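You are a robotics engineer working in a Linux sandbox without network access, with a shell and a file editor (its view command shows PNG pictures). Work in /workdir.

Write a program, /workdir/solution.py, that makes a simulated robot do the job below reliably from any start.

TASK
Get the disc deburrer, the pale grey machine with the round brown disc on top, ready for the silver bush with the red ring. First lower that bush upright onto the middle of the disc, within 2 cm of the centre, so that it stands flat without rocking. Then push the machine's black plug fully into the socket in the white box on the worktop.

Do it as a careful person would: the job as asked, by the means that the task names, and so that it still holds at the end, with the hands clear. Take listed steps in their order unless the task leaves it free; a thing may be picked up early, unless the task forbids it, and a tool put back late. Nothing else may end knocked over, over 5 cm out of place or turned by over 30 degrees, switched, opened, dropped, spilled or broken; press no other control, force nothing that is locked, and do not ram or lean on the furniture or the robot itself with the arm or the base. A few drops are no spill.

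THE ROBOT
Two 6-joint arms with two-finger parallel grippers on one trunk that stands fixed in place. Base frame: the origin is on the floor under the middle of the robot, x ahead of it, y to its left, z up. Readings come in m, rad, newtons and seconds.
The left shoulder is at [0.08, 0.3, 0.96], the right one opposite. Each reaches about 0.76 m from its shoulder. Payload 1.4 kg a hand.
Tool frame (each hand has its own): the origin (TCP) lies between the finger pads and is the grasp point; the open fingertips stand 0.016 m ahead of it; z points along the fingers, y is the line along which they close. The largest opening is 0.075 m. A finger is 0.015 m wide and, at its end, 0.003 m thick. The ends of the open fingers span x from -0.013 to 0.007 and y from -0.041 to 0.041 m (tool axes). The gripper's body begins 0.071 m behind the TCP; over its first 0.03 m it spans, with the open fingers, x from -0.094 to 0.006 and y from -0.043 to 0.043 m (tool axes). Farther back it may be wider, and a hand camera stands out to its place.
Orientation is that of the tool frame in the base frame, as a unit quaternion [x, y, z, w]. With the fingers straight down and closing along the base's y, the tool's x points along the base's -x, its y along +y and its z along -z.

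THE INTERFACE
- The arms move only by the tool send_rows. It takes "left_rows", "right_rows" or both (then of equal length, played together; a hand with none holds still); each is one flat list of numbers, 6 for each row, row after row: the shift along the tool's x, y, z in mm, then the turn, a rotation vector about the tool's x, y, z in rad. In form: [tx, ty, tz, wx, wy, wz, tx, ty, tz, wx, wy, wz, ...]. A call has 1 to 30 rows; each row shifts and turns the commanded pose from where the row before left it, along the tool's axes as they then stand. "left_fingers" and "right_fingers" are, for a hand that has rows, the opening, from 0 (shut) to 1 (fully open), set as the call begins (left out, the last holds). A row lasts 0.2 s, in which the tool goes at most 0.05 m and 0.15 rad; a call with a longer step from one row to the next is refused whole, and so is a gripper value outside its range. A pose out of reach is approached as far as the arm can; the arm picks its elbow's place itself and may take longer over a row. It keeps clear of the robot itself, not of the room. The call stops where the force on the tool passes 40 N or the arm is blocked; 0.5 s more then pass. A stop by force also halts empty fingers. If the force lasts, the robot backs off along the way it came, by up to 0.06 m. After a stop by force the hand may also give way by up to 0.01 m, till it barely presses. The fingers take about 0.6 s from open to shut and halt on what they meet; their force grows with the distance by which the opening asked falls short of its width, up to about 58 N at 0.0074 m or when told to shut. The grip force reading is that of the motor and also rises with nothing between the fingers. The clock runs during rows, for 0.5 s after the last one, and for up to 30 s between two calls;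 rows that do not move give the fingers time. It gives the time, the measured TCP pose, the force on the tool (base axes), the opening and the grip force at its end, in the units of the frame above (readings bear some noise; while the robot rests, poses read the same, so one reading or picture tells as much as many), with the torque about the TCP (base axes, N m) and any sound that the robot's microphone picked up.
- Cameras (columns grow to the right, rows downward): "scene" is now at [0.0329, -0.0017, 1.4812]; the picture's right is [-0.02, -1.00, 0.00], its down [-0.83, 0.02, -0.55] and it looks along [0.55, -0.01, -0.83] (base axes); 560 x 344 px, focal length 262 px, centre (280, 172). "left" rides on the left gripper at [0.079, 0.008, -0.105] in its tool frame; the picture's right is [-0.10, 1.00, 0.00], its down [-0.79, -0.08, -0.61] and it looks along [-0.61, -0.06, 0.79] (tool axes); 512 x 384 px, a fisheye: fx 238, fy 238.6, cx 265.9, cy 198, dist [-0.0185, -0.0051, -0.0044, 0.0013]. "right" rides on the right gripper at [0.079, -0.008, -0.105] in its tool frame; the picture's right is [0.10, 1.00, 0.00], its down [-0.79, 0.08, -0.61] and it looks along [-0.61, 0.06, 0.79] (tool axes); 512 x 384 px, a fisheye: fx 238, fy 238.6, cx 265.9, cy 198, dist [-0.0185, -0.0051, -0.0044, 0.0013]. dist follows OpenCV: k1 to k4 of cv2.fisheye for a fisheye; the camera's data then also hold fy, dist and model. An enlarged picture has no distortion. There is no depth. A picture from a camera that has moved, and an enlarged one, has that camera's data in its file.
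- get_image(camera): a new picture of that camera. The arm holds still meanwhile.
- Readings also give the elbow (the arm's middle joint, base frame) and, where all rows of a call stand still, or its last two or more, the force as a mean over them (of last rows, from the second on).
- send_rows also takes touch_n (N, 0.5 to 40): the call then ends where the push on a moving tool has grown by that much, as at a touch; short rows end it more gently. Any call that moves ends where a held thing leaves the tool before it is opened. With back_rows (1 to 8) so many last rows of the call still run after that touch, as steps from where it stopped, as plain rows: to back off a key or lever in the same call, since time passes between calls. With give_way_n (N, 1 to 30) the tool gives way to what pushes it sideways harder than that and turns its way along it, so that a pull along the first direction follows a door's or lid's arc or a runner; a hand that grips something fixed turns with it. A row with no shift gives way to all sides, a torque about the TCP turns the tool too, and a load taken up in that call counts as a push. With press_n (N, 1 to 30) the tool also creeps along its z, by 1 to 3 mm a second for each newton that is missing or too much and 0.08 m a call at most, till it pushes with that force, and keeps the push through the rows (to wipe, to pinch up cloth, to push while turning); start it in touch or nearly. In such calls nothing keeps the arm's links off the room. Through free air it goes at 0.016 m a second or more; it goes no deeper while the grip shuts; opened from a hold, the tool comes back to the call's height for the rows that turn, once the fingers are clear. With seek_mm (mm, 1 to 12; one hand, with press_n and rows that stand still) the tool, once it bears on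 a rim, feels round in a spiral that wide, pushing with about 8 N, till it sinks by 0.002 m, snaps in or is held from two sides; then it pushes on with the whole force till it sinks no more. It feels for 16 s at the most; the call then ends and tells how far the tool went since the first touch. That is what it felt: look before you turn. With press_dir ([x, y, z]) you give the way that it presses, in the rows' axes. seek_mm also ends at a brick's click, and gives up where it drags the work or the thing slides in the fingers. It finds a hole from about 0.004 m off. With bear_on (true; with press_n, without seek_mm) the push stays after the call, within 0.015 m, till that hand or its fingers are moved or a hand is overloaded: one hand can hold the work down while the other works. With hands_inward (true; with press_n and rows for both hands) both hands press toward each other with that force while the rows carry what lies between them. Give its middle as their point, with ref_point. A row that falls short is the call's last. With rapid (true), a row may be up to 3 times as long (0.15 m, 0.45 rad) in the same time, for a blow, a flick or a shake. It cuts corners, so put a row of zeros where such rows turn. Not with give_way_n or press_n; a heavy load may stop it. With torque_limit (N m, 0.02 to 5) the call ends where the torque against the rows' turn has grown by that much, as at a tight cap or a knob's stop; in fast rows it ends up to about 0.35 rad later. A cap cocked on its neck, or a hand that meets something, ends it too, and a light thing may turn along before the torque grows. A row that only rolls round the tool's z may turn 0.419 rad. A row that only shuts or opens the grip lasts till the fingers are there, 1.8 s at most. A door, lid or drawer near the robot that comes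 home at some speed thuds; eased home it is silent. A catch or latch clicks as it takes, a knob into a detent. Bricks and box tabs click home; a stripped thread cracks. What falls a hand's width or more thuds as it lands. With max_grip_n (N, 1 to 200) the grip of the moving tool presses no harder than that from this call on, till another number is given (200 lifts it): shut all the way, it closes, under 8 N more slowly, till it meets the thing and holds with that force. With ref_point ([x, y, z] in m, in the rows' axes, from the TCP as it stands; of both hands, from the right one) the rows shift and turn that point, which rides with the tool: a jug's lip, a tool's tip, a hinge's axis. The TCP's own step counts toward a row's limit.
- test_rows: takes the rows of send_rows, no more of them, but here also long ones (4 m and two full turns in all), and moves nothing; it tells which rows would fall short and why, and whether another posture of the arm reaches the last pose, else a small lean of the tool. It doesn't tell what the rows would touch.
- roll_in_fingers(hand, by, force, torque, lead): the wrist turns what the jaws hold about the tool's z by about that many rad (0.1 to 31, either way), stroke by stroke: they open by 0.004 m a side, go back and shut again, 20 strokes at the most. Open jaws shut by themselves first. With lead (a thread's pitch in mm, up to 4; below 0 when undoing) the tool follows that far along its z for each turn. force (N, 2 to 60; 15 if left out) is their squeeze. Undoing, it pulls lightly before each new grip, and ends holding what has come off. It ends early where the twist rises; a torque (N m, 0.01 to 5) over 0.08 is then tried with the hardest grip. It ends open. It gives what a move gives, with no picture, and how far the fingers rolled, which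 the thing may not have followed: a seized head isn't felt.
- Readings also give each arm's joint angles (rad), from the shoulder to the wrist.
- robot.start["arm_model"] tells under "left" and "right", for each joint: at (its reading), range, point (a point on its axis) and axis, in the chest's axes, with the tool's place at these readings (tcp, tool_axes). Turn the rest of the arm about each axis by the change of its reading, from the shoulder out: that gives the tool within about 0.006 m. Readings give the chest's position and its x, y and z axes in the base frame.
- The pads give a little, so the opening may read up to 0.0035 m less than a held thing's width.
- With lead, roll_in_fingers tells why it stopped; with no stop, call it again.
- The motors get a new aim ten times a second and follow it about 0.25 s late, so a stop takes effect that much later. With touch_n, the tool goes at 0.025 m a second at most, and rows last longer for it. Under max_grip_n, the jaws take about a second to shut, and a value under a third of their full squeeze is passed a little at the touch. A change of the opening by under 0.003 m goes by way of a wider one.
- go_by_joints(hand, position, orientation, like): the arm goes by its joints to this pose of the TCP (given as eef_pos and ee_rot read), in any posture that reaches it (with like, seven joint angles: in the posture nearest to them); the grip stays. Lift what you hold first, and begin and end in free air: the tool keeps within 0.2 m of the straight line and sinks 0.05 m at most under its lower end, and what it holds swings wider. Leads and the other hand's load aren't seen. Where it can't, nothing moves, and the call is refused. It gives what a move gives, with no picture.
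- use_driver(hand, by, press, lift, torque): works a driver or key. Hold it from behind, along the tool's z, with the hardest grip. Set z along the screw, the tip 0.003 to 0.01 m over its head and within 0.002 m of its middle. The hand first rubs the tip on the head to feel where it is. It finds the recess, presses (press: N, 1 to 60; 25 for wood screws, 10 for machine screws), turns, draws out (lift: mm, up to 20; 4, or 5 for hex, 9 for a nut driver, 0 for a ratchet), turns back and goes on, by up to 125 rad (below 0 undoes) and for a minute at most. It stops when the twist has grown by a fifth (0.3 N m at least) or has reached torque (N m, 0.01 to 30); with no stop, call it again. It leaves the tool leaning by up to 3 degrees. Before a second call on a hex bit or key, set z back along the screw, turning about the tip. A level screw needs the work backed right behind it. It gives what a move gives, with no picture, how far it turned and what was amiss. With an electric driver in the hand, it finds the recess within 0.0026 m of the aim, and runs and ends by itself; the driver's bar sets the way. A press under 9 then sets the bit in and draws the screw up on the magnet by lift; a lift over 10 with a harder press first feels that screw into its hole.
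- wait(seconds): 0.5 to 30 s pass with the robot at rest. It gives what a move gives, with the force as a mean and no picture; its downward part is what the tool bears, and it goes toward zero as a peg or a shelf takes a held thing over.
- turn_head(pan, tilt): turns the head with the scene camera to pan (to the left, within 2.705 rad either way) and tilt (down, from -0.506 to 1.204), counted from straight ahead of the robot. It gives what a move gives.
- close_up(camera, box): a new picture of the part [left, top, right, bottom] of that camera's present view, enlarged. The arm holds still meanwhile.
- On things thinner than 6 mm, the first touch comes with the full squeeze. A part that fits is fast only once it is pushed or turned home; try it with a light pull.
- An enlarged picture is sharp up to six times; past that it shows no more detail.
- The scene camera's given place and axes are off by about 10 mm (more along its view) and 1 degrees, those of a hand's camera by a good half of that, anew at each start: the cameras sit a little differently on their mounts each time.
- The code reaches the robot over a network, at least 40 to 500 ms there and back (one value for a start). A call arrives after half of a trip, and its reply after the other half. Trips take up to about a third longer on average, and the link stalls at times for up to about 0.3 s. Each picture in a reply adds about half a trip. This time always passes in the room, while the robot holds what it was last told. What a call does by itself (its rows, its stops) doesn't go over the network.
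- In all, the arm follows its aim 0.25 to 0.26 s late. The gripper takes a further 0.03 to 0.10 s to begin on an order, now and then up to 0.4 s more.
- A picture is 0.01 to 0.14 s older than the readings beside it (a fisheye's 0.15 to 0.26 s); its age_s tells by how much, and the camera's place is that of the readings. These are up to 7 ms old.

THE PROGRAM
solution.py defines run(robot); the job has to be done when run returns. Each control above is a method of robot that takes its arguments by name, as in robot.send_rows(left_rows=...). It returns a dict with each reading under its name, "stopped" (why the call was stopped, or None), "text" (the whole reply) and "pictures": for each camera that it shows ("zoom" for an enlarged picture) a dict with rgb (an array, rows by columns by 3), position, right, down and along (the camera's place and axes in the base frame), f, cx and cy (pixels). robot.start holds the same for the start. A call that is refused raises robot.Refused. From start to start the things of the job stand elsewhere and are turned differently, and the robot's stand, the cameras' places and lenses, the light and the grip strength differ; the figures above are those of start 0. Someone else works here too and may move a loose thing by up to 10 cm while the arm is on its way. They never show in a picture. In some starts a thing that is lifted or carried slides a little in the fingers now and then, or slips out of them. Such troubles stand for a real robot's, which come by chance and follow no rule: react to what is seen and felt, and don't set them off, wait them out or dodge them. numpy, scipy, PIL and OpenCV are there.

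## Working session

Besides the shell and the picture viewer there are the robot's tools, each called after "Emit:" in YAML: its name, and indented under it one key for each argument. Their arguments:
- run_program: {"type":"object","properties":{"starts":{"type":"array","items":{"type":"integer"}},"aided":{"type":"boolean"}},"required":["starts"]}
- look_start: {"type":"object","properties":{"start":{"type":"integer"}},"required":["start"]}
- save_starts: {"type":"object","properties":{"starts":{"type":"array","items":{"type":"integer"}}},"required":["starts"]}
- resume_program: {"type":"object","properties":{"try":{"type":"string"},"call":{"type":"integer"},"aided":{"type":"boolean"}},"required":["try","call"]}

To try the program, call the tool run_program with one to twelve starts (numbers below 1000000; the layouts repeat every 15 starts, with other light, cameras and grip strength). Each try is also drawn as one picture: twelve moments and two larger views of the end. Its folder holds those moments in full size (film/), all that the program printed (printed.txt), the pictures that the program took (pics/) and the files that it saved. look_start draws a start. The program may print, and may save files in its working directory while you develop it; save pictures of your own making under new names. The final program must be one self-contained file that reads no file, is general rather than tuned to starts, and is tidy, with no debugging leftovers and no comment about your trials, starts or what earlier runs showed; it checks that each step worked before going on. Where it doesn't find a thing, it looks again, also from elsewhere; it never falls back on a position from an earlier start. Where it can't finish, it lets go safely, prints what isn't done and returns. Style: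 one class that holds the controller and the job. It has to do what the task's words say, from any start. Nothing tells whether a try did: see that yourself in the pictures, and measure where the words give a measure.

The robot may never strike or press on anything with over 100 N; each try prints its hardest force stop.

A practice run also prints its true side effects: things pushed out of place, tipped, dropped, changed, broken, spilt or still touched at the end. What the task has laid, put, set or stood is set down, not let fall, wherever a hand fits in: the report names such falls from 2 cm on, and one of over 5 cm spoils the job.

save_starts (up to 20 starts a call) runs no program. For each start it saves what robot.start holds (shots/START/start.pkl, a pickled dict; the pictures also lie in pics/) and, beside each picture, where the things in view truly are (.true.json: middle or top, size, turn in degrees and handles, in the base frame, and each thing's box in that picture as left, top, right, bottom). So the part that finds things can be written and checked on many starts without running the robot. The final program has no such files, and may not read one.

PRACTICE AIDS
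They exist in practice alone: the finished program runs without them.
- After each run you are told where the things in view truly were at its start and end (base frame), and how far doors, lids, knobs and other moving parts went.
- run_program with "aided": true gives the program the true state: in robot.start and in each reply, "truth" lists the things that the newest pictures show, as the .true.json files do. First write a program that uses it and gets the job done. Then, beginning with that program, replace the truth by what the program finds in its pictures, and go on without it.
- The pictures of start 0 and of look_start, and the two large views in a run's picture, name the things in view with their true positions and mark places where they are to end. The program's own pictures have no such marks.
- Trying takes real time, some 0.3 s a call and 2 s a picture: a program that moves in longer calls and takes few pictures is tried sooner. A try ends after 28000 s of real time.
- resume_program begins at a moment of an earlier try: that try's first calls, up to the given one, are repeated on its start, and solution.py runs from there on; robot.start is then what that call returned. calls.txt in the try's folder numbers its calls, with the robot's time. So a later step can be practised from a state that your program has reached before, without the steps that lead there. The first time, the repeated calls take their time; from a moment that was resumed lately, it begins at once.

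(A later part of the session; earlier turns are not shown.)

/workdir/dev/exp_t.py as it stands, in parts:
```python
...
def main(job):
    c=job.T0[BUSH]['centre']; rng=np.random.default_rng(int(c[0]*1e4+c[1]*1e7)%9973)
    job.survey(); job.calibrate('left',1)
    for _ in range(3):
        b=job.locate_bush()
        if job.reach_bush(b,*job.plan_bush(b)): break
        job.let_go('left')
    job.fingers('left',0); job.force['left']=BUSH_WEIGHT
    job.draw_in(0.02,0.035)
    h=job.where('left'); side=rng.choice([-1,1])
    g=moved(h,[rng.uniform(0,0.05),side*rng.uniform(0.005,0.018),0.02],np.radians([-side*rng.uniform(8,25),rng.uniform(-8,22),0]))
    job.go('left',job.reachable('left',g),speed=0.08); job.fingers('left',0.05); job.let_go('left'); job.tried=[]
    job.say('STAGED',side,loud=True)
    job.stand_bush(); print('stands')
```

```bash
cd /workdir/dev; cat p5.py; cat mk.sh final.sh devtail.py
```

```text
    # ------------------------------------------------------------ the bush (left hand)

    def machine_bearings(self):
        corners = apply(self.machine, grid((-0.08, 0.08), (-0.085, 0.085), (-0.06, 0)))
        return self.bearings("left", self.hand_view("left", corners, 0.02), find_machine, self.machine, 0.56) is not None

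    def bush_from_head(self):
        """The bush as the head sees it, on or round the machine, or None."""
        for side in (0.1, 0.25, -0.1):
            centre = at(self.machine) + [-0.03, side, -0.06]
            cam = self.head_view(centre, 0.45)
            cam["screens"] = self.screens("case", "bin")
            for lying, step in ((False, 0.002), (True, 0.003)):
                poses = bush_poses(cam, self.surface(centre, 0.2, step), lying)
                found = find_bush(cam, poses, spread((0.01, 0.01, 0.003), (2, 2, 5)))
                if found["score"] > 0.58:
                    return found["pose"]

    def locate_bush(self):
        """Search for the bush with the hand aside, where it takes its bearings from the machine."""
        for place, azimuth in (([-0.18, 0.22, 0.12], -25), ([-0.2, 0.38, 0.14], -35), ([-0.22, 0.1, 0.16], 0)):
            self.go("left", self.reachable("left", hand_pose(at(self.machine) + place, azimuth, 45)))
            self.tag = 'first'  # dev
            self.machine_bearings()
            if place[1] > 0.3:                      # from here the hand does not hide the bin, which may have been shifted
                self.note_bin(self.head_view(at(self.machine) + 0.1 * Y, 0.7))
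            bush = self.bush_from_head()
            if bush is not None:
                return bush
        raise RuntimeError("the bush is not to be seen")

    def centred(self, bush):
        return bush is not None and norm(at(bush) - at(self.machine)) < 0.015 and tilt(bush) < 8

    def bush_at_hand(self, expected, span, degrees):
        """The bush as the left camera sees it, near an expected pose, or None."""
        cam = self.hand_view("left", apply(expected, np.outer((0, BUSH_HEIGHT), Z)), 0.025 + span)
        offsets, turns = np.linspace(-span, span, 13), np.radians(np.linspace(-degrees, degrees, 7))
        middle = pose(BUSH_HEIGHT / 2 * Z)
        poses = moved(expected @ middle, grid(offsets, offsets, offsets)[:, None], np.outer(turns, self.where("left")[:3, 1]))
        found = find_bush(cam, poses.reshape(-1, 4, 4) @ inv(middle), spread(0.006, 3))
        self.say('bush %.2f %.2f' % (found['score'], found['shown']))  # dev
        return found["pose"] if found["score"] > 0.45 else None

    def hidden(self, grips, bush):
        """How much of the bush the machine and the bin hide from the left camera on its way down to these grips."""
        eyes = at(grips @ self.mount["left"]) + np.outer((0.07, 0.03), Z)[:, None]
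        points = apply(bush, np.outer(np.linspace(0, BUSH_HEIGHT, 5), Z))
        return np.any([shades(screen, eyes, points, 0.01) for screen in self.screens("case", "bin")], 0).mean((0, 2))

    def plan_bush(self, bush):
        """The hand's pose on the bush, from which it also reaches the disc, and its opening. The fingers go on the barrel,
        or in a tight place with their tips on the neck."""
        holds = np.array([(0.025, 0.003, 0.05, 0), (0.031, 0.003, 0.05, 0)] + [(0.05, 0.008, 0.038, r) for r in range(-20, 21, 10)])
        hold, azimuth, lean = np.meshgrid(np.arange(len(holds)), np.arange(-95, 61, 5), np.arange(10, 71, 5), indexing="ij")
        height, back, opening, roll = np.moveaxis(holds[hold], -1, 0)
        grips, ends = [hand_pose(at(P) + height[..., None] * Z, azimuth, lean, r) @ pose(-back[..., None] * Z)
                       for P, r in ((bush, roll), (self.machine, 0))]
        cost = self.strain("left", grips, opening + 0.004, self.machine[2, 3] + 0.025 - bush[2, 3])
        cost += self.strain("left", ends, 0.054).min(1, keepdims=True)
        cost += (azimuth / 250) ** 2 + ((lean - 45) / 45) ** 2 + (height - 0.025) / 0.02 + (roll / 15) ** 2
        grips = grips.reshape(-1, 4, 4)
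        best = np.argmin(cost.ravel() + 2 * self.hidden(grips, bush) + self.repetition(grips))
        self.say('plan bush', np.round(cost.flat[best], 2), [float(v.flat[best]) for v in (height, azimuth, lean, roll)], loud=True)  # dev
        return grips[best], opening.flat[best]

    def lane(self, ahead):
        """A place on the free strip of worktop beside the machine, so far ahead of the disc's middle."""
        return apply(self.machine, np.array([ahead, 0.143, self.table - self.machine[2, 3]]))

    def nearest_lean(self, lean):
        """How near the hand can come to this lean at the front of the free strip, where its camera clears the worktop's edge."""
        limits = self.reachable("left", hand_pose(self.lane(-0.087) + 0.03 * Z, 0, np.array([0, 95])))
        return np.clip(lean, *180 - tilt(limits))

    def plan_righting(self, bush):
        """The hand's pose on the barrel or the neck of the lying bush, and its opening. Best is a steep or a level grip,
        from which the wrist can turn the bush upright; any other serves to take it to a better place."""
        neck, back, askew, lean, roll = grid((0, 1), (0, 180), range(-42, 43, 6), range(0, 91, 5), range(-20, 21, 10)).T
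        azimuth, opening = heading(bush[:3, 2]) + back + askew, 0.048 - 0.007 * neck + 0.0003 * np.abs(askew)
        grips = hand_pose(apply(bush, np.outer(0.021 + 0.031 * neck, Z)), azimuth, lean, roll) @ pose([0.002, 0, -0.007])
        upright = lean + 90 - back
        cost = self.strain("left", grips, opening, 0.03, 0.15) + (askew / (35 - 20 * neck)) ** 2 + (roll / 20) ** 2 + 0.7 * neck
        cost += np.minimum(((upright - self.nearest_lean(upright)) / 18) ** 2, 2 + ((lean - 40) / 25) ** 2)
        best = np.argmin(cost + 2 * self.hidden(grips, bush) + self.repetition(grips))
        self.say('plan righting', np.round(cost[best], 2), [int(v[best]) for v in (neck, back, (azimuth + 180) % 360 - 180, askew, lean, roll)], loud=True)  # dev
        return grips[best], opening[best]

    def reach_bush(self, bush, grip, opening):
        """Bring the open fingers round the bush, looking at it on the way down. Tells whether they got there."""
        level = tilt(grip) < 108                    # then the camera ends below the worktop: the hand looks more steeply
        looking = pose(0 * Z, about(Y, 30 * level))
        above = moved(grip @ looking, max(0.07, self.table + 0.16 - grip[2, 3]) * Z)
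        self.go("left", self.reachable("left", above), opening=opening)
        for rise, span in ((0.07, 0.014), (0.03, 0.008)):
            hover = self.reachable("left", raised(grip @ looking, rise))
            self.go("left", hover, speed=0.08)
            if self.settle("left", hover, (0.002, 0.002, 0.004), 4) > 0.01:
                break
            self.tag = 'rise %g' % rise  # dev
            seen = self.bush_at_hand(bush, span, 3)
            if seen is None:
                break
            shift = apply(seen, BUSH_HEIGHT / 2 * Z) - apply(bush, BUSH_HEIGHT / 2 * Z)
            self.say('bush shift', _mm(shift), 'tilt %.1f' % tilt(seen), self.true(BUSH))  # dev
            bush, grip = moved(bush, shift), moved(grip, shift)
            self.settle("left", moved(hover, shift), (0.002, 0.002, 0.008), 3)
        else:
            if level:
                self.go("left", self.reachable("left", raised(grip, 0.035)), speed=0.08)
            self.settle("left", self.reachable("left", raised(grip, 0.012)), (0.002, 0.002, 0.005), 3)
            if self.settle("left", self.reachable("left", grip), 0.002) < 0.008:
                self.bush_held = inv(self.where("left")) @ bush
                return True
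        self.tried.append(grip)
        return False

    def holds_bush(self):
        return 2 * NECK - 0.006 < self.width("left") < 2 * BARREL + 0.003

    def grip_bush(self):
        """Shut the fingers, whose pads turn the bush into line with them. Tells whether they hold it."""
        self.fingers("left", 0)
        axis = self.bush_held[:3, 2]
        self.bush_held = moved(np.eye(4), 0, np.cross(axis, unit(axis * [1, 0, 1]))) @ self.bush_held
        self.say('bush width %.1f' % (1000 * self.width('left')), self.true(BUSH), loud=True)  # dev
        return self.holds_bush()

    def draw_in(self, ahead, rise):
        """Take the held bush, low over the worktop, to a place on the free strip. The hand comes to point ahead."""
        here, middle = moved(self.where("left"), rise * Z), pose(apply(self.bush_held, BUSH_HEIGHT / 2 * Z))
        shift = (self.lane(ahead) - at(here @ middle)) * [1, 1, 0]
        goals = moved(here @ middle, shift, np.outer(np.radians(np.arange(-90, 91, 5)), Z)) @ inv(middle)
        goal = goals[np.argmin(self.strain("left", goals, self.width("left"), 0.03, 0.15) + (azimuth_of(goals) / 10) ** 2)]
        way = self.reachable("left", np.array([here, moved(here, shift * Y), goal]))
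        if self.go("left", *way, speed=0.05):
            self.settle("left", way[-1], 0.005, 3)
        self.say('drawn in', self.width('left'), self.true(BUSH), loud=True)  # dev

    def right_bush(self, bush):
        """Take the lying bush to the free strip and, if the grip allows, turn it so far up that it settles on its foot."""
        if not self.reach_bush(bush, *self.plan_righting(bush)) or not self.grip_bush():
            return
        upright = np.degrees(np.arctan2(-self.bush_held[0, 2], -self.bush_held[2, 2]))
        lean = self.nearest_lean(upright)
        self.say('upright %.0f lean %.0f' % (upright, lean), loud=True)  # dev
        if abs(upright - lean) > 27:
            ahead = apply(inv(self.machine) @ bush, BUSH_HEIGHT / 2 * Z)[0]
            return self.draw_in(np.clip(ahead - 0.012, -0.085, -0.06), 0)
        self.force["left"] = BUSH_WEIGHT
        self.draw_in(-0.08, 0.008)
        hands = hand_pose(0 * Z, 0, np.linspace(180 - tilt(self.where("left")), lean, 4)[1:])
        bushes = hands @ self.bush_held
        lowest = bushes[:, 2, 3] - BARREL * np.sin(np.radians(tilt(bushes)))
        shifts = self.lane(-0.08) - apply(bushes, BUSH_HEIGHT / 2 * Z) * [1, 1, 0] + np.outer(0.012 - lowest, Z)
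        way = self.reachable("left", moved(hands, shifts))
        if self.holds_bush() and self.go("left", *way, speed=0.08):
            self.settle("left", way[-1], 0.004, 3)
            self.say('turned', self.width('left'), self.true(BUSH), loud=True)  # dev
            if self.holds_bush():
                self.set_down("left")

    def set_bush(self):
        """Grip the bush, carry it over the machine and lower it onto the middle of the disc. Tells whether it got there."""
        if not self.grip_bush():
            return False
        foot, self.force["left"] = at(inv(self.machine) @ self.where("left") @ self.bush_held), BUSH_WEIGHT
        if foot[0] < -0.05 and foot[1] > 0 and foot[2] < -0.07:     # near the worktop's edge
            self.draw_in(-0.03, 0.02)
        rise = self.machine[2, 3] + 0.025 - (self.where("left") @ self.bush_held)[2, 3]
        if not self.holds_bush() or not self.go("left", raised(self.where("left"), rise), speed=0.1):
            return False
        turns = np.arange(-100, 101, 5)
        for _ in range(2):
            if self.width("left") < NECK + BARREL:      # the fingers are on its neck, perhaps because it has slid down
                self.bush_held = self.bush_held @ pose(min(0, at(inv(self.bush_held))[2] - 0.049) * Z)
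            self.tag = 'held'  # dev
            bush = self.bush_at_hand(self.where("left") @ self.bush_held, 0.012, 20)
            if bush is None or not self.holds_bush():
                return False
            self.say('in hand', _mm(twist(self.where('left') @ self.bush_held, bush)), self.width('left'), self.true(BUSH), loud=True)  # dev
            self.bush_held = inv(self.where("left")) @ bush
            ends = pose(at(self.machine), about(Z, turns) @ axes(levelled(bush))) @ inv(self.bush_held)
            end = ends[np.argmin(self.strain("left", ends, FULL) + (turns / 300) ** 2)]
            over = moved(end, max(0.025, self.machine[2, 3] + 0.05 - (end @ self.mount["left"])[2, 3]) * Z)
            if len(turns) > 1:
                if not self.go("left", over, speed=0.1):
                    return False
                self.settle("left", over, 0.004, 2)
                if not self.machine_bearings():
                    self.go("left", moved(over, [-0.015, 0, 0.015]), speed=0.06)
                    self.machine_bearings()
                turns = np.zeros(1)
        self.go("left", moved(end, 0.018 * Z), speed=0.05)
        for rise in (0.012, 0.005):
            self.settle("left", moved(end, rise * Z), (0.002, 0.002, 0.003), 4, lead=0.045)
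        self.say('low', self.true(BUSH), loud=True)  # dev
        if not self.holds_bush():
            return False
        self.set_down("left")
        self.say('down', _mm(twist(end, self.where('left'))), self.true(BUSH), loud=True)  # dev
        self.fingers("left", FULL)
        return True

    def unload(self, hand):
        """Lower what a hand may still hold, till it rests on something."""
        for _ in range(30):
            holding = self.now[hand + "_gripper_force"] > 10 and self.width(hand) > 0.015
            if not holding or self.aim[hand][2, 3] < self.read(hand)[2, 3] - 0.012 or self.where(hand)[2, 3] < self.table + 0.01:
                return
            self.glide(hand, [moved(self.aim[hand], -0.008 * Z)], 0.04)

    def let_go(self, hand):
        """Open the fingers and lift them clear."""
        self.fingers(hand, max(0.05, self.width(hand) + 0.012))
        self.force[hand], here = 0.0, self.where(hand)
        way = max(0.02, self.table + 0.18 - here[2, 3]) * Z - 0.015 * unit(here[:3, 2] * [1, 1, 0])
        self.go(hand, self.reachable(hand, moved(here, way)), speed=0.08)

    def stand_bush(self):
        self.boxes.pop("bush", None)
        for _ in range(14):
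            bush = self.locate_bush()
            self.say('bush from head', _mm(at(bush) - at(self.machine)), self.true(BUSH), loud=True)  # dev
            if self.centred(bush):
                self.boxes["bush"] = (bush @ pose(BUSH_HEIGHT / 2 * Z), np.array([BARREL, BARREL, BUSH_HEIGHT / 2]) + 0.015)
                return
            if tilt(bush) > 45:
                self.right_bush(bush)
            elif self.reach_bush(bush, *self.plan_bush(bush)) and self.set_bush():
                self.go("left", raised(self.where("left"), 0.015) @ pose(-0.06 * Z), speed=0.08)
                continue
            else:
                self.unload("left")
            self.say('failed', self.width('left'), self.true(BUSH), loud=True)  # dev
            self.let_go("left")
        raise RuntimeError("the bush does not stand on the middle of the disc")

#!/bin/bash
# usage: mk.sh < "def main(job)" : dev build
cd /workdir/dev; cat p1.py p2.py p3.py p4.py $(ls p5.py p6.py 2>/dev/null) devtail.py - > /workdir/solution.py; python3 -m py_compile /workdir/solution.py
#!/bin/bash
# final build: parts without dev lines
cd /workdir/dev; cat p1.py p2.py p3.py p4.py p5.py p6.py | grep -v '# dev$' > ${1:-/workdir/solution.py}; python3 -m py_compile ${1:-/workdir/solution.py}


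# ================= dev only
import pickle as _pk, time as _tm
np.set_printoptions(precision=1, suppress=True, linewidth=170)
_LOG = []
BUSH = 'red-ringed short bush'
_PICS = []
def _mm(t): return np.round(t * [1000, 1000, 1000, 57.3, 57.3, 57.3][:len(t)], 1)
_camera = camera
def camera(p):
    c = _camera(p); c['raw'] = p['rgb']; return c
_fit = fit
def _logged(name):
    f = globals()[name]
    def g(cams, *a, **k):
        r = f(cams, *a, **k)
        for n, cam in enumerate(cams if isinstance(cams, (list, tuple)) else [cams]):
            if not any(cam['raw'] is p for p in _PICS): _PICS.append(cam['raw'])
            o = r[0] if isinstance(r, list) else r
            if isinstance(r, list) and o['pose'] is not None: o = dict(o, pose=moved(o['pose'], o['shifts'][n]), joint=o['pose'])
            _LOG.append(dict(fn=name, pic=[cam['raw'] is p for p in _PICS].index(True), cam={k: cam[k] for k in ('pose', 'f', 'centre', 'screens', 'white', 'doubt') if k in cam}, view=n, white=dict(_JOB[0].white), views=len(cams) if isinstance(cams, (list, tuple)) else 1,
                         args=[x if not (isinstance(x, np.ndarray) and x.size > 200000) else None for x in a], kw=k, out=o, t=_JOB[0].now['time_s'], truth=_JOB[0].now.get('truth'), tag=_JOB[0].tag,
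                         hand=(_JOB[0].where('right'), _JOB[0].width('right')), socket=getattr(_JOB[0], 'socket', None)))
        return r
    globals()[name] = g
for _n in ('find_socket', 'find_machine', 'find_bush', 'find_plug', 'find_held_plug'):
    if _n in globals(): _logged(_n)
_JOB = [None]
class Dev(Job):
    tag = ''
    def __init__(s, robot):
        _JOB[0] = s; s.lines = []; s.moves = []; super().__init__(robot)
    def say(s, *a, loud=False):
        line = '%3d %5.1f ' % (s.robot.n, s.now['time_s']) + ' '.join(str(x) for x in a)
        s.lines.append(('*' if loud else ' ') + line)
        if loud and globals().get('LOUD'): print(line)
    def send(s, hand, aims, opening=None, **o):
        if s.now['time_s'] > globals().get('CAP', 1400): raise RuntimeError('dev time cap')
        ok = super().send(hand, aims, opening, **o)
        s.moves.append((hand, s.aim[hand], s.read(hand), s.where(hand), s.joints(hand), s.now[hand + '_ft_force'], s.width(hand), s.now['time_s']))
        if not ok or 'hear' in s.now['text'] or 'sound' in s.now['text']: s.say('SEND', hand, ok, str(s.now['stopped'])[:85], [l[:90] for l in s.now['text'].split('\n') if 'reach' in l or 'sound' in l or 'hear' in l], loud=True)
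        return ok
    def settle(s, hand, goal, *a, **k):
        n = len(s.moves); ok = super().settle(hand, goal, *a, **k)
        s.say('settle', hand, '%.1f' % (1000 * ok), len(s.moves) - n, _mm(twist(goal, s.where(hand))), 'lead', _mm(twist(s.read(hand), s.aim[hand])))
        return ok
    def bearings(s, hand, cam, finder, known, least):
        b = s.where(hand); ok = super().bearings(hand, cam, finder, known, least)
        s.say('bearings', hand, ok is not None, '%.2f %.2f' % (_LOG[-1]['out']['score'], _LOG[-1]['out']['shown']), _mm(twist(b, s.where(hand))))
        return ok
    def tell(s, found, tag=None):
        if found['score']:
            P = found['pose']
            s.say('plug %s %.2f %.2f w%.0f' % (tag or s.tag, found['score'], found['shown'], found.get('worth', 0)), _mm(apply(P, -0.0103 * Z) - at(s.socket)), 'yaw %.0f tilt %.0f' % (heading(P[:3, 0]), tilt(P)), s.true())
    def true(s, name='disc deburrer plug'):
        T = {t['name']: t for t in s.now.get('truth', [])}
        if name in T:
            ref = s.T0['socket' if 'plug' in name else 'abrasive disc']['centre']; t = T[name]
            return 'TRUE %s yaw %s tilt %s' % (np.round((np.array(t['centre']) - [ref[0], ref[1], 0.909 if 'plug' in name else 0.87]) * 1000), t.get('yaw'), t.get('tilt'))
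        return ''
    def close_up(s, name, low, high, size):
        low, high = np.clip(low, 0, size - 20), np.clip(high, 20, size)
        r = s.robot.close_up(camera=name, box=[int(v) for v in np.r_[low, np.maximum(high, low + 20)]])
        if 'truth' in r: s.now['truth'] = r['truth']
        return camera(r['pictures']['zoom'])
    def snap(s, cam, tag):
        _PICS.append(cam['raw']); _LOG.append(dict(fn='snap', pic=len(_PICS) - 1, cam={k: cam[k] for k in ('pose', 'f', 'centre', 'screens')}, args=[], kw={}, out=None, t=s.now['time_s'], truth=s.now.get('truth'), tag=tag))
    def dump(s):
        state = {k: v for k, v in s.__dict__.items() if k not in ('robot', 'now')}
        _pk.dump(dict(log=_LOG, pics=_PICS, state=state), open('log.pkl', 'wb'))
        open('lines.txt', 'w').write('\n'.join(s.lines) + '\n')
import copy as _cp
class _Counted:
    def __init__(s, robot): s.r = robot; s.n = 0; s.start = robot.start; s.Refused = robot.Refused; s.shots = {}
    def __getattr__(s, name):
        f = getattr(s.r, name)
        def g(**k):
            if _JOB[0] is not None:
                s.shots[s.n] = _cp.deepcopy({k: v for k, v in _JOB[0].__dict__.items() if k not in ('robot', 'now', 'lines', 'moves', 'wide', 'fisheye', 'calibrate', 'plan_plug', 'holds_plug')})
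            s.n += 1
            return f(**k)
        return g
def run(robot):
    robot = _Counted(robot)
    if 'RESUME' in globals():
        old = _pk.load(open('/workdir/runs/%s/log.pkl' % RESUME[0], 'rb'))
        job = Dev.__new__(Dev); job.__dict__.update(old['state']); job.__dict__.update(old['state'].get('shots', {}).get(RESUME[1], {}))
        job.robot, job.now, job.lines, job.moves = robot, dict(old['state'].get('last', {}), **robot.start), [], []; _JOB[0] = job; job.shots = None; job.last = None
        robot.n = RESUME[1]
    else:
        job = Dev(robot)
        job.T0 = {t['name']: t for t in robot.start.get('truth', [])}
    try:
        main(job)
    except RuntimeError as e:
        job.say('GAVE UP', e, loud=True); print(e)
    except Exception as e:
        import traceback; tb = traceback.extract_tb(e.__traceback__)
        job.say('CRASH', repr(e), [(t.name, t.lineno) for t in tb[-4:]], loud=True); print('CRASH', repr(e))
    finally:
        job.shots = robot.shots; job.last = {k: v for k, v in job.now.items() if k != 'pictures'}
        job.dump()
```

```bash
cd /workdir/dev; cat p4.py; cat p3.py
```

```text
class Job:
    """Moves both arms and does the job. Places are given in the frame that the head's camera sees."""

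    def __init__(self, robot):
        self.robot, self.now = robot, dict(robot.start)
        self.wide = robot.start["pictures"]["scene"]
        hands = ("left", "right")
        self.arm = {hand: arm_model(robot.start, hand) for hand in hands}
        self.aim = {hand: self.read(hand) for hand in hands}        # the commanded pose
        self.home = dict(self.aim)
        self.fisheye = {hand: robot.start["pictures"][hand] for hand in hands}
        self.mount = {hand: inv(self.read(hand)) @ camera(self.fisheye[hand])["pose"] for hand in hands}
        self.lens_shift = {hand: np.zeros(3) for hand in hands}     # where its camera truly sits on the hand
        self.fault = {hand: np.zeros(9) for hand in hands}          # errors of six joints and of the frame's origin
        self.doubt = {hand: np.diag(np.r_[np.radians([1, 1, 1.5, 3.5, 3, 2.5]), [0.015] * 3] ** 2) for hand in hands}
        self.force = dict.fromkeys(hands, 0.0)                      # upward, N
        self.boxes, self.white, self.unrest, self.tried, self.done = {}, {}, 0, [], set()
        self.plug, self.draped, self.snapped, self.detour = np.eye(4), 0, False, 2.5

    # ------------------------------------------------------------ moving

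    def read(self, hand):
        return pose(self.now[hand + "_eef_pos"], Rotation.from_quat(self.now[hand + "_ee_rot"]).as_matrix())

    def joints(self, hand):
        return np.array(self.now[hand + "_joint angles"])[JOINTS]

    def width(self, hand):
        return self.now[hand + "_gripper_width"]

    def effect(self, hand, q):
        """How the nine errors shift and turn the tool."""
        return np.hstack([forward(self.arm[hand], q)[1], np.eye(6, 3)])

    def where(self, hand):
        """The tool's pose, corrected by what its camera has seen."""
        off = self.effect(hand, self.joints(hand)) @ self.fault[hand]
        return moved(self.read(hand), off[:3], off[3:])

    def send(self, hand, aims, opening=None, **options):
        """Play one row to each of these commanded poses. Tells whether all were played."""
        if opening is not None:
            options[hand + "_fingers"] = float(np.clip(opening / FULL, 0, 1))
        for first in range(0, len(aims), 30):
            part, before = np.array(aims[first:first + 30]), self.joints(hand)
            steps = twist(np.eye(4), inv(np.concatenate([[self.aim[hand]], part[:-1]])) @ part)
            reply = self.robot.send_rows(**{hand + "_rows": (steps * spread(1000, np.degrees(1))).ravel().tolist()}, **options)
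            self.now.update(reply)
            self.snapped |= "snap" in str(reply.get("heard"))
            self.unrest = min(2, 0.6 + 4 * abs(1 / self.joints(hand)[2] - 1 / before[2]))
            self.doubt[hand] += np.diag(np.r_[0.03 * (self.joints(hand) - before), 0, 0, 0] ** 2)
            if "left the tool" in str(reply["stopped"]):
                print(f"What the {hand} hand held has slipped out.")
            if reply["stopped"]:
                self.aim[hand], self.force[hand] = self.read(hand), 0.0
                return False
            self.aim[hand] = part[-1]
        return True

    def glide(self, hand, aims, speed=0.15, **options):
        """Take the command through these poses on straight lines, easing in and out, and rest."""
        path, rows = [self.aim[hand]], [self.aim[hand]]
        for aim in aims:
            path += stages(path[-1], aim, 0.2 * speed, min(0.13, 1.2 * speed), True)
        swings = np.abs(np.diff(1 / solve(self.arm[hand], np.array(path), 0.03)[:, 2])) / ELBOW_STEP
        for aim, swing in zip(feasible(self.arm[hand], np.array(path[1:]), 0.03), swings):
            rows += stages(rows[-1], aim, 0.048, 0.145, least=swing)
        return self.send(hand, rows[1:] + rows[-1:] * int(min(6, 1 + swings.sum() / 3)), **options)

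    def aim_for(self, hand, goal):
        """The command under which the tool truly stands at the goal and exerts the force that is set."""
        q = solve(self.arm[hand], goal, 0)
        off = self.effect(hand, q) @ self.fault[hand]
        return self.loaded(hand, moved(goal, -off[:3], -off[3:]), q, self.force[hand] * Z)

    def loaded(self, hand, aim, q, force):
        """A command with the lead that the soft joints, at angles q, need for this force."""
        P, J = forward(self.arm[hand], q)
        lead = twist(P, forward(self.arm[hand], q + J[:3].T @ force / STIFFNESS)[0])
        return moved(aim, lead[:3], lead[3:])

    def exert(self, hand, force, **options):
        """Make the tool bear a weight where it is, or with a negative force, press down."""
        change, self.force[hand] = force - self.force[hand], force
        return self.glide(hand, [self.loaded(hand, self.aim[hand], self.joints(hand), change * Z)], **options)

    def set_down(self, hand):
        """Let the soft joints give their load over to what is just beneath, then stop pressing."""
        for _ in range(12):
            self.exert(hand, self.force[hand] - 0.8, speed=0.03)
            if self.aim[hand][2, 3] < self.read(hand)[2, 3] - 0.005:
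                break
        self.force[hand] = 0.0
        self.glide(hand, [self.read(hand)], 0.05)

    def ease(self, hand):
        """Go from pressing hard to pressing lightly, without lifting what was pressed."""
        here, self.force[hand] = moved(self.where(hand), -GIVE * (self.force[hand] + 4) * Z), -4.0
        self.go(hand, here, speed=0.06)

    def go(self, hand, *goals, **options):
        """Go to these poses. Near full stretch the joints' friction reads as a great force: such a stop is not final."""
        for goal in goals:
            for tries in range(4):
                if self.glide(hand, [self.aim_for(hand, goal)], **options):
                    break
                if tries == 3 or self.joints(hand)[2] > 0.7:
                    return False
        return True

    def settle(self, hand, goal, within=0.0015, tries=6, point=np.zeros(3), lead=0.028):
        """Lead the command beyond the goal, by so much at most, till the soft joints have brought a point of the tool there.
        A tool that presses down keeps its height. Gives the distance that is left."""
        for done in range(tries + 1):
            miss = twist(self.where(hand) @ pose(point), goal @ pose(point))
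            left = norm(miss[:3])
            miss[:3] *= (1.5, 1.5, 0) if self.force[hand] < 0 else (1, 1, 0.75 if miss[2] < 0 else 1)
            aim = moved(self.aim[hand] @ pose(point), miss[:3], miss[3:]) @ pose(-point)
            arrived = norm(miss[:3] / within) < 1 and norm(miss[3:]) < 0.02
            if arrived or done == tries or norm(at(aim) - at(self.aim_for(hand, goal))) > lead:
                return left
            self.glide(hand, [aim], 0.05)

    def fingers(self, hand, opening, **options):
        self.send(hand, [self.aim[hand]] * 4, opening, **options)
        return self.width(hand)

    def reachable(self, hand, goals, point=np.zeros(3), margin=0.1):
        """These poses, turned about a point of the tool as far as the arm needs."""
        arm, shift = dict(self.arm[hand], at=self.arm[hand]["at"] - self.fault[hand][:6]), self.fault[hand][6:]
        return moved(feasible(arm, moved(goals, -shift), margin, point), shift)

    def crowding(self, poses, opening):
        """How near the hand comes to the things at these poses; 1 is a touch."""
        gap = clearance(poses, opening, self.boxes.values())
        return np.exp(-gap / 0.005) + (np.minimum(gap, 0) / 0.0025) ** 2

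    def repetition(self, poses):
        """How like these grips are to those tried before."""
        return sum(0.7 * np.exp(-((twist(before, poses) / spread(0.02, 15)) ** 2).sum(-1)) for before in self.tried)

    def strain(self, hand, poses, opening, rise=0.03, margin=0.3):
        """How near these poses, and those a little higher, come to the arm's limits and to the things; 1 is too near."""
        both = np.stack([poses, moved(poses, rise * Z)])
        short = norm(twist(both, self.reachable(hand, both, margin=margin)), axis=-1).max(0)
        return (short / 0.1) ** 2 + 1.5 * self.crowding(poses, opening)

    # ------------------------------------------------------------ looking

    def surface(self, centre, span, step):
        """Points on whatever is uppermost, within span of a centre."""
        offsets = np.arange(-span, span + step / 2, step)
        points = grid(centre[0] + offsets, centre[1] + offsets, [self.table])
        for P, half in (box for name, box in self.boxes.items() if name != "bin"):
            over = (np.abs(apply(inv(P), points)[:, :2]) < half[:2]).all(1)
            points[over, 2] = np.maximum(points[over, 2], P[2, 3] + half[2])
        return points

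    def screens(self, *names):
        return [cuboid(*self.boxes[name]) for name in names if name in self.boxes]

    def close_up(self, name, low, high, size):
        low, high = np.clip(low, 0, size - 20), np.clip(high, 20, size)
        box = [int(v) for v in np.r_[low, np.maximum(high, low + 20)]]
        return camera(self.robot.close_up(camera=name, box=box)["pictures"]["zoom"])

    def head_view(self, point, span):
        """An enlarged picture from the head, span metres wide round a point."""
        cam = camera(self.wide)
        half = span / 2 * scale(cam, point) * cam["size"] / cam["size"][0]
        return self.close_up("scene", project(cam, point) - half, project(cam, point) + half, cam["size"])

    def face(self, pan, down):
        self.now.update(self.robot.turn_head(pan=float(pan), tilt=float(down)))
        self.wide = self.robot.get_image(camera="scene")["pictures"]["scene"]

    def hand_view(self, hand, points, margin=0.012):
        """An enlarged picture from a hand, once it has come to rest, that takes in these points."""
        if self.unrest:
            self.now.update(self.robot.wait(seconds=float(self.unrest)))
            self.unrest = 0
        lens, shift = self.fisheye[hand], pose(self.lens_shift[hand])
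        seen = apply(inv(self.where(hand) @ shift @ self.mount[hand]), np.atleast_2d(points))
        angles = np.arccos(unit(seen)[:, 2:]) * unit(seen[:, :2])
        uv, pad = [lens["cx"], lens["cy"]] + lens["f"] * angles, lens["f"] * margin / norm(seen, axis=1, keepdims=True)
        low, high = (uv - pad).min(0), (uv + pad).max(0)
        size = np.array(lens["rgb"].shape[1::-1])
        half = np.clip((high - low).max() / 2, 45, 160)
        middle = np.clip((low + high) / 2, half, size - half)
        cam = self.close_up(hand, middle - half, middle + half, size)
        cam["pose"] = self.where(hand) @ shift @ inv(self.read(hand)) @ cam["pose"]
        cam["screens"] = hand_solids(self.where(hand), self.width(hand))[:2]
        return cam

    def calibrate(self, hand, side):
        """Find where the camera sits on the hand, from the open fingertips against the light room."""
        self.glide(hand, [hand_pose(at(self.home[hand]) + [-0.025, 0, 0.095], 0, 15)])
        for lean, azimuth in ((70, 0), (75, 20), (75, -20), (65, 35)):
            self.go(hand, hand_pose([0.46, side * 0.28, self.table + 0.23], side * azimuth, lean), opening=FULL)
            tips = apply(self.where(hand), grid([0.007], np.array([-1, 1]) * (self.width(hand) / 2 + 0.0015), [0.016]))
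            cam = self.hand_view(hand, tips, 0.025)
            spots = [find_fingertip(cam, tip, axes(self.where(hand)) @ [0.4, 0, 1]) for tip in tips]
            if all(spot is not None for spot in spots):
                across = np.array([np.eye(3) - np.outer(d, d) for d in ray(cam, np.array(spots))])
                eye = np.linalg.solve(across.sum(0), (across @ tips[..., None]).sum(0)[:, 0])
                if norm(across @ (tips - eye)[..., None], axis=1).max() < 0.0015 and norm(eye - at(cam["pose"])) < 0.03:
                    self.lens_shift[hand] = (eye - at(cam["pose"])) @ axes(self.where(hand))
                    return
        raise RuntimeError(f"the {hand} camera does not show the fingertips")

    def lever(self, hand, point):
        """How the nine errors shift and turn a point that rides with the tool."""
        H = self.effect(hand, self.joints(hand))
        H[:3] += np.cross(H[3:].T, point - at(self.where(hand))).T
        return H

    def bearings(self, hand, cam, finder, known, least):
        """Correct the hand's pose by a fixed thing whose pose is known; the greater the correction, the clearer it must show.
        Gives that thing's pose in the picture, or None."""
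        self.doubt[hand] += np.diag(np.r_[np.radians([0.1, 0.1, 0.1, 0.4, 0.3, 0.3]), [0.0015] * 3] ** 2)
        doubt, H = self.doubt[hand], self.lever(hand, at(known))
        sigma = np.sqrt(np.diag(H @ doubt @ H.T)) + spread(0.004, 1)
        found = finder(cam, known, sigma, min(0.08, 2.5 * sigma[:3].max() + 0.01))
        if found["shown"] < 0.25:
            return None
        noise = inv(found["info"] + np.diag(spread(0.1, 30) ** -2.0)) + np.diag(spread(0.0002, 0.3) ** 2)
        weight, miss = inv(H @ doubt @ H.T + noise), twist(found["pose"], known)
        if found["score"] < min(0.65, least + 0.015 * miss @ weight @ miss):
            return None
        self.fault[hand] += doubt @ H.T @ weight @ miss
        self.doubt[hand] = doubt - doubt @ H.T @ weight @ H @ doubt
        return found["pose"]

    def survey(self):
        """Find the machine, the socket and the bin from the head."""
        for pan, down in ((None, None), (0, 0.8), (0.6, 0.8), (-0.6, 0.8), (0, 0.45), (1.2, 0.8), (-1.2, 0.8)):
            if pan is not None:
                self.face(pan, down)
            for disc in find_discs(camera(self.wide)):
                way = disc - 0.05 * Z - self.wide["position"]
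                self.face(np.radians(heading(way)), np.arctan2(-way[2], norm(way[:2])))
                if self.survey_round(disc):
                    return
        raise RuntimeError("the deburrer and its socket are not to be seen")

    def survey_round(self, disc):
        whole = self.head_view(disc - 0.05 * Z, 0.8)
        socket = find_socket(whole, pose(disc - 0.057 * Z), spread((0.3, 0.3, 0.03), (1.5, 1.5, 30)), 0.3)
        if socket["score"] < 0.3:
            return False
        cam = self.head_view(at(socket["pose"]), 0.25)
        socket = find_socket(cam, socket["pose"], spread(0.02, (1.5, 1.5, 5)), 0.03)
        if socket["score"] < 0.55:
            return False
        self.socket, self.white["scene"] = levelled(socket["pose"]), plate_colour(cam, socket["pose"])
        self.table, R = self.socket[2, 3] - 0.039, axes(self.socket)
        cam = self.head_view(disc - 0.03 * Z, 0.4)
        disc = on_level(cam, project(cam, disc), self.table + 0.096)
        machine = find_machine(cam, pose(disc, R), spread((0.02, 0.02, 0.002), (1, 1, 3)), 0.03)
        if machine["score"] < 0.5:
            return False
        self.machine = levelled(machine["pose"])
        self.edge = find_edge(whole, self.socket @ pose(-0.039 * Z))
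        self.boxes = dict(table=(self.socket @ pose([0.3, self.edge + 0.4, -0.089]), (0.4, 0.4, 0.05)),
                          beyond=(self.socket @ pose([0.3, self.edge - 0.36, -0.089]), (0.4, 0.3, 0.05)),
                          socket=(self.socket @ pose(-0.0195 * Z), (0.042, 0.042, 0.0195)),
                          case=(self.machine @ pose(-0.0535 * Z), (0.08, 0.085, 0.0425)),
                          disc=(self.machine @ pose(-0.005 * Z), (0.06, 0.06, 0.005)))
        self.note_bin(whole)
        return True

    def note_bin(self, cam):
        self.boxes.update(zip(["bin"], find_bin(cam, self.table, axes(self.socket))))

    def park(self, hand):
        """Take a hand back over the things, to beside its place at the start."""
        here = self.where(hand)
        side = np.sign(self.home[hand][1, 3])
        clear = hand_pose([0.42, side * 0.3, self.table + 0.22], 0, 50)
        self.go(hand, moved(here, max(0, self.table + 0.2 - here[2, 3]) * Z - 0.04 * unit(here[:3, 2] * [1, 1, 0])), clear)


# ---------------------------------------------------------------- the arm and the hand

JOINTS = [0, 1, 3, 4, 5, 6]                         # the readings that are real joints
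STIFFNESS = np.array([80, 80, 80, 10, 10, 10.0])    # N m / rad
ELBOW_STEP = 0.05                                   # a row's change of 1 / elbow angle; faster, the arm trails its readings
GIVE = 0.0004                                       # m / N: how far the arm bends without the readings showing it
FULL = 0.075                                        # the widest opening

# Kinds of grip on the plug: the hand's turn from the cord's heading, its roll, and what speaks against that kind.
# They lie on the flanks, on the ends beside the sleeve, over the upright edges, and over the long edges.
GRIPS = [(swivel + back, roll, drawback) for back in (0, 180) for swivel, roll, drawback in (
    (0, 0, 0), (90, 0, 0), (35, 0, 1.5), (-35, 0, 1.5), (41, 0, 1.1), (-41, 0, 1.1), (48, 0, 0.9), (-48, 0, 0.9),
    (53, 0, 1.2), (-53, 0, 1.2), (0, 32, 1.5), (0, -32, 1.5))]


def hand_pose(place, azimuth, lean, roll=0):
    """Fingers leaning forward from straight down, toward the azimuth; without roll they close level (degrees)."""
    return pose(place, about(Z, azimuth) @ about(X, roll) @ about(-Y, lean) @ np.diag([-1.0, 1, -1]))


def azimuth_of(hand):
    return (heading(hand[..., :3, 1]) + 90) % 360 - 180


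def raised(hand, way):
    """A hand's pose moved upward in the plane of its pads."""
    return moved(hand, way * unit(Z - hand[:3, 1] * hand[2, 1]))


def tilt(P):
    return np.degrees(np.arccos(np.clip(P[..., 2, 2], -1, 1)))


def levelled(P):
    """P set upright by the least turn."""
    axis = np.cross(P[..., :3, 2], Z)
    return moved(P, 0, unit(axis) * np.radians(tilt(P))[..., None])


def forward(arm, q):
    """The tool's pose and Jacobian at joint angles q."""
    P, points, lines = np.eye(4), [], []
    for k in range(6):
        points.append(apply(P, arm["point"][k]) + 0 * q[..., :3])
        lines.append(axes(P) @ arm["axis"][k] + 0 * q[..., :3])
        R = turn((q[..., k, None] - arm["at"][k]) * arm["axis"][k])
        P = P @ pose(arm["point"][k] - R @ arm["point"][k], R)
    P, points, lines = P @ arm["tool"], np.stack(points, -2), np.stack(lines, -2)
    return P, np.concatenate([np.cross(lines, at(P)[..., None, :] - points), lines], -1).swapaxes(-1, -2)


def solve(arm, goals, margin):
    """Joint angles, a margin short of their limits, that bring the tool to these poses' places, turned most like them."""
    low, high = arm["range"].T + [[0, 0, 0.42, 0, 0, 0], [0] * 6] + np.outer([margin, -margin], [1, 1, 1, 1, 1, 0.3])
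    q = arm["at"] + 0 * at(goals)[..., :1]
    for lever in np.geomspace(0.3, 0.015, 18):
        (P, J), over = forward(arm, q), np.clip(q, low, high) - q
        weight = np.r_[1, 1, 1, lever, lever, 2.5 * lever]
        miss, J = twist(P, goals) * weight, J * weight[:, None]
        stiffness = J.swapaxes(-1, -2) @ J + np.eye(6) * ((over != 0) + 0.01 * lever ** 2)[..., None]
        step = np.linalg.solve(stiffness, J.swapaxes(-1, -2) @ miss[..., None] + over[..., None])[..., 0]
        q = q + step / np.maximum(1, np.abs(step).max(-1, keepdims=True) / 0.4)
    return q


def feasible(arm, goals, margin, point=np.zeros(3)):
    """These poses, turned about a point of the tool as far as the arm needs to reach them."""
    arm, goals = dict(arm, tool=arm["tool"] @ pose(point)), goals @ pose(point)
    nearest = forward(arm, solve(arm, goals, margin))[0]
    miss = at(goals) - at(nearest)
    return moved(nearest, miss * (norm(miss, axis=-1, keepdims=True) < 0.003)) @ pose(-point)


def stages(start, end, shift, angle, eased=False, least=0):
    """Poses on the straight way to the end, in steps of at most this shift and angle."""
    way = twist(start, end)
    count = int(max(norm(way[:3]) / shift, norm(way[3:]) / angle, least) * (1.5 if eased else 1)) + 1
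    share = np.linspace(0, 1, count + 1)[1:, None]
    share = share ** 2 * (3 - 2 * share) if eased else share
    return list(moved(start, share * way[:3], share * way[3:]))


def hand_points(width):
    """Points on the fingers, the gripper's body and its camera, in the tool frame."""
    z, share, outer, side = grid(np.linspace(0.016, -0.06, 9), (0, 0.33, 0.67, 1), (0, 1), (1, -1)).T
    back = np.interp(z, (-0.045, -0.035, 0.016), (-0.093, -0.053, -0.005))
    fingers = np.stack([0.007 + share * (back - 0.007), side * outer * (0.008 - 0.31 * z), z], 1)
    body = grid((-0.094, -0.044, 0.006), (-0.045, 0, 0.045), (-0.071, -0.1, -0.15))
    eye = grid((0.069, 0.095), (-0.021, 0, 0.021), (-0.099, -0.125))
    points = np.vstack([fingers, body, eye, grid((0.025, 0.047), (-0.012, 0.012), [-0.112])])
    return points + np.multiply.outer(width, np.outer(np.r_[side, np.zeros(len(points) - len(side))], Y / 2))


def hand_solids(P, width):
    """What a hand at this pose hides from a camera: two wedges and the gripper's body."""
    z, share, outer = grid((0.016, -0.05), (0, 1), (0, 1)).T
    finger = np.stack([0.007 - share * (0.012 + 1.08 * (0.016 - z)), width / 2 + outer * (0.008 - 0.31 * z), z], 1)
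    wedges = [ConvexHull(apply(P, finger * [1, side, 1])).equations for side in (1, -1)]
    body = cuboid(P @ pose([-0.044, 0, -0.14]), (0.05, 0.055, 0.095))
    return [np.unique(planes.round(7), axis=0) for planes in wedges] + [body]


def on_pad(points):
    """How far points, given in the tool frame, lie inside the outline of the pads."""
    x, z = 0.007 - points[..., 0], 0.016 - points[..., 2]
    return np.minimum(np.minimum(x, z), (0.012 + 0.9 * z - x) / np.hypot(1, 0.9))


def closing(kind):
    """The line along which a kind of grip closes, in the plug's frame."""
    return hand_pose(0 * Z, kind[0] - 90, 0, kind[1])[:3, 1]


def snag_cost(hands, kind, draped):
    """How near a finger comes to the sleeve or the cord at these poses of the hand, in the plug's frame. The cord may fold
    back on the side that the hand cannot see, or over the top (draped: to which side)."""
    sleeve = (STUB + np.outer((0, 0.006, 0.012), Y)[:, None] + 0.0053 * about(Y, np.arange(0, 360, 45)) @ X).reshape(-1, 3)
    cord = grid((-0.005, 0.014), (-0.025, -0.05), (-0.004, 0.006)) * [np.sin(np.radians(kind[0])), 1, 1]
    if draped:
        arc = grid((-0.004, 0.01), (-0.036, -0.022), (0.01, 0.02))
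        strand = np.linspace([0.02, -0.008, 0.011], [0.046, 0.002, -0.011], 4)[:, None]
        cord = np.vstack([arc, *(strand + grid([0], (-0.004, 0.006), (-0.005, 0.005)))]) * [draped, 1, 1]
    spared = np.vstack([sleeve, cord])
    spared = spared[np.abs(spared @ closing(kind)) > np.abs(closing(kind)) @ PLUG - 0.001]
    return 3 * np.exp(on_pad(apply(inv(hands), spared)).max(-1, initial=-1) / 0.002)


def pad_cost(hands, kind, draped):
    """What speaks against these poses of the hand, in the plug's frame, for a kind of grip: too little of the plug
    between the pads, fingers that reach far down, or a snag."""
    body, across = PLUG * grid(*[np.linspace(-1, 1, 7)] * 3), closing(kind)
    cost = kind[2] + 2 * (draped != 0 and kind[0] % 180 == 90)      # a finger on the end would get into the cord's loop
    cost = cost + snag_cost(hands, kind, draped) + (apply(hands, np.array([0.007, 0, 0.016]))[..., 2] / 0.018 + 0.2) ** 2
    for side in (1, -1):
        inside = on_pad(apply(inv(hands), body[side * body @ across > np.abs(across) @ PLUG - 0.0005]))
        share = (1 / (1 + np.exp((0.002 - inside) / 0.001))).mean(-1)
        cost = cost + 3 * np.exp(-inside.max(-1) / 0.002) + 0.01 / (share + 0.02) ** 2
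    return cost


def plug_grips(draped):
    """The hand's best poses in the plug's frame for each kind of grip and each lean, the kinds' numbers and the costs."""
    ranges = np.arange(-60, 101, 5), np.arange(-0.01, 0.015, 0.004), np.arange(-0.03, 0.021, 0.002)
    (lean, depth, ahead), grips = np.meshgrid(*ranges, indexing="ij"), []
    for k, (swivel, roll, _) in enumerate(GRIPS):
        tips = (ahead[..., None] * X - depth[..., None] * Z) @ (about(Z, swivel - 90) @ about(X, roll)).T
        hands = hand_pose(tips, swivel - 90, lean, roll) @ pose([-0.007, 0, -0.016])
        cost = pad_cost(hands, GRIPS[k], draped) + 1e-3 * ahead
        best = (cost == cost.min(-1, keepdims=True)) & (cost < np.minimum(5, cost.min((1, 2), keepdims=True) + 0.6))
        grips.append((hands[best], np.full(best.sum(), k), cost[best]))
    return [np.concatenate(part) for part in zip(*grips)]


def breadth(held):
    """The opening that just takes in a plug at this pose in the tool frame."""
    return 2 * (np.abs(held[..., 1, :3]) @ PLUG + np.abs(held[..., 1, 3]))


def clearance(poses, width, boxes):
    """The least signed distance between these boxes and the hand, at each pose."""
    shape = np.broadcast_shapes(poses.shape[:-2], np.shape(width))
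    poses, width = np.broadcast_to(poses, shape + (4, 4)).reshape(-1, 4, 4), np.broadcast_to(width, shape).ravel()

    def gaps(part):
        columns, least = apply(poses[part], hand_points(width[part])).reshape(-1, 3).T.astype(np.float32, order="C"), np.inf
        for P, half in boxes:
            d = np.abs(np.float32(axes(P).T) @ (columns - np.float32(at(P))[:, None])) - np.float32(half)[:, None]
            least = np.minimum(least, np.sqrt((np.maximum(d, 0) ** 2).sum(0)) + np.minimum(d.max(0), 0))
        return least.reshape(len(part), -1).min(1)

    return in_parts(gaps, np.arange(len(poses)), 500).reshape(shape)


def arm_model(start, hand):
    model, chest = start["arm_model"][hand], pose(start["chest position"], np.transpose(start["chest axes"]))
    part = {key: np.array(model[key], float)[JOINTS] for key in ("at", "range", "point", "axis")}
    tool = pose(model["tcp"], Rotation.from_matrix(np.transpose(model["tool_axes"])).as_matrix())
    return dict(part, point=apply(chest, part["point"]), axis=unit(part["axis"] @ axes(chest).T), tool=chest @ tool)
```

```bash
cd /workdir/dev; sed -i 's/-side\*rng.uniform(8,25),rng.uniform(-8,22)/-side*rng.uniform(22,36),rng.uniform(-15,30)/' exp_t.py; bash mk.sh < exp_t.py; tail -15 /workdir/solution.py; ls /workdir/runs | grep 089
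```

```text
CAP=430
def main(job):
    c=job.T0[BUSH]['centre']; rng=np.random.default_rng(int(c[0]*1e4+c[1]*1e7)%9973)
    job.survey(); job.calibrate('left',1)
    for _ in range(3):
        b=job.locate_bush()
        if job.reach_bush(b,*job.plan_bush(b)): break
        job.let_go('left')
    job.fingers('left',0); job.force['left']=BUSH_WEIGHT
    job.draw_in(0.02,0.035)
    h=job.where('left'); side=rng.choice([-1,1])
    g=moved(h,[rng.uniform(0,0.05),side*rng.uniform(0.005,0.018),0.02],np.radians([-side*rng.uniform(22,36),rng.uniform(-15,30),0]))
    job.go('left',job.reachable('left',g),speed=0.08); job.fingers('left',0.05); job.let_go('left'); job.tried=[]
    job.say('STAGED',side,loud=True)
    job.stand_bush(); print('stands')
089_start0
089_start1
089_start12
089_start13
089_start14
089_start2
089_start3
089_start4
089_start5
089_start6
089_start7
089_start9
```

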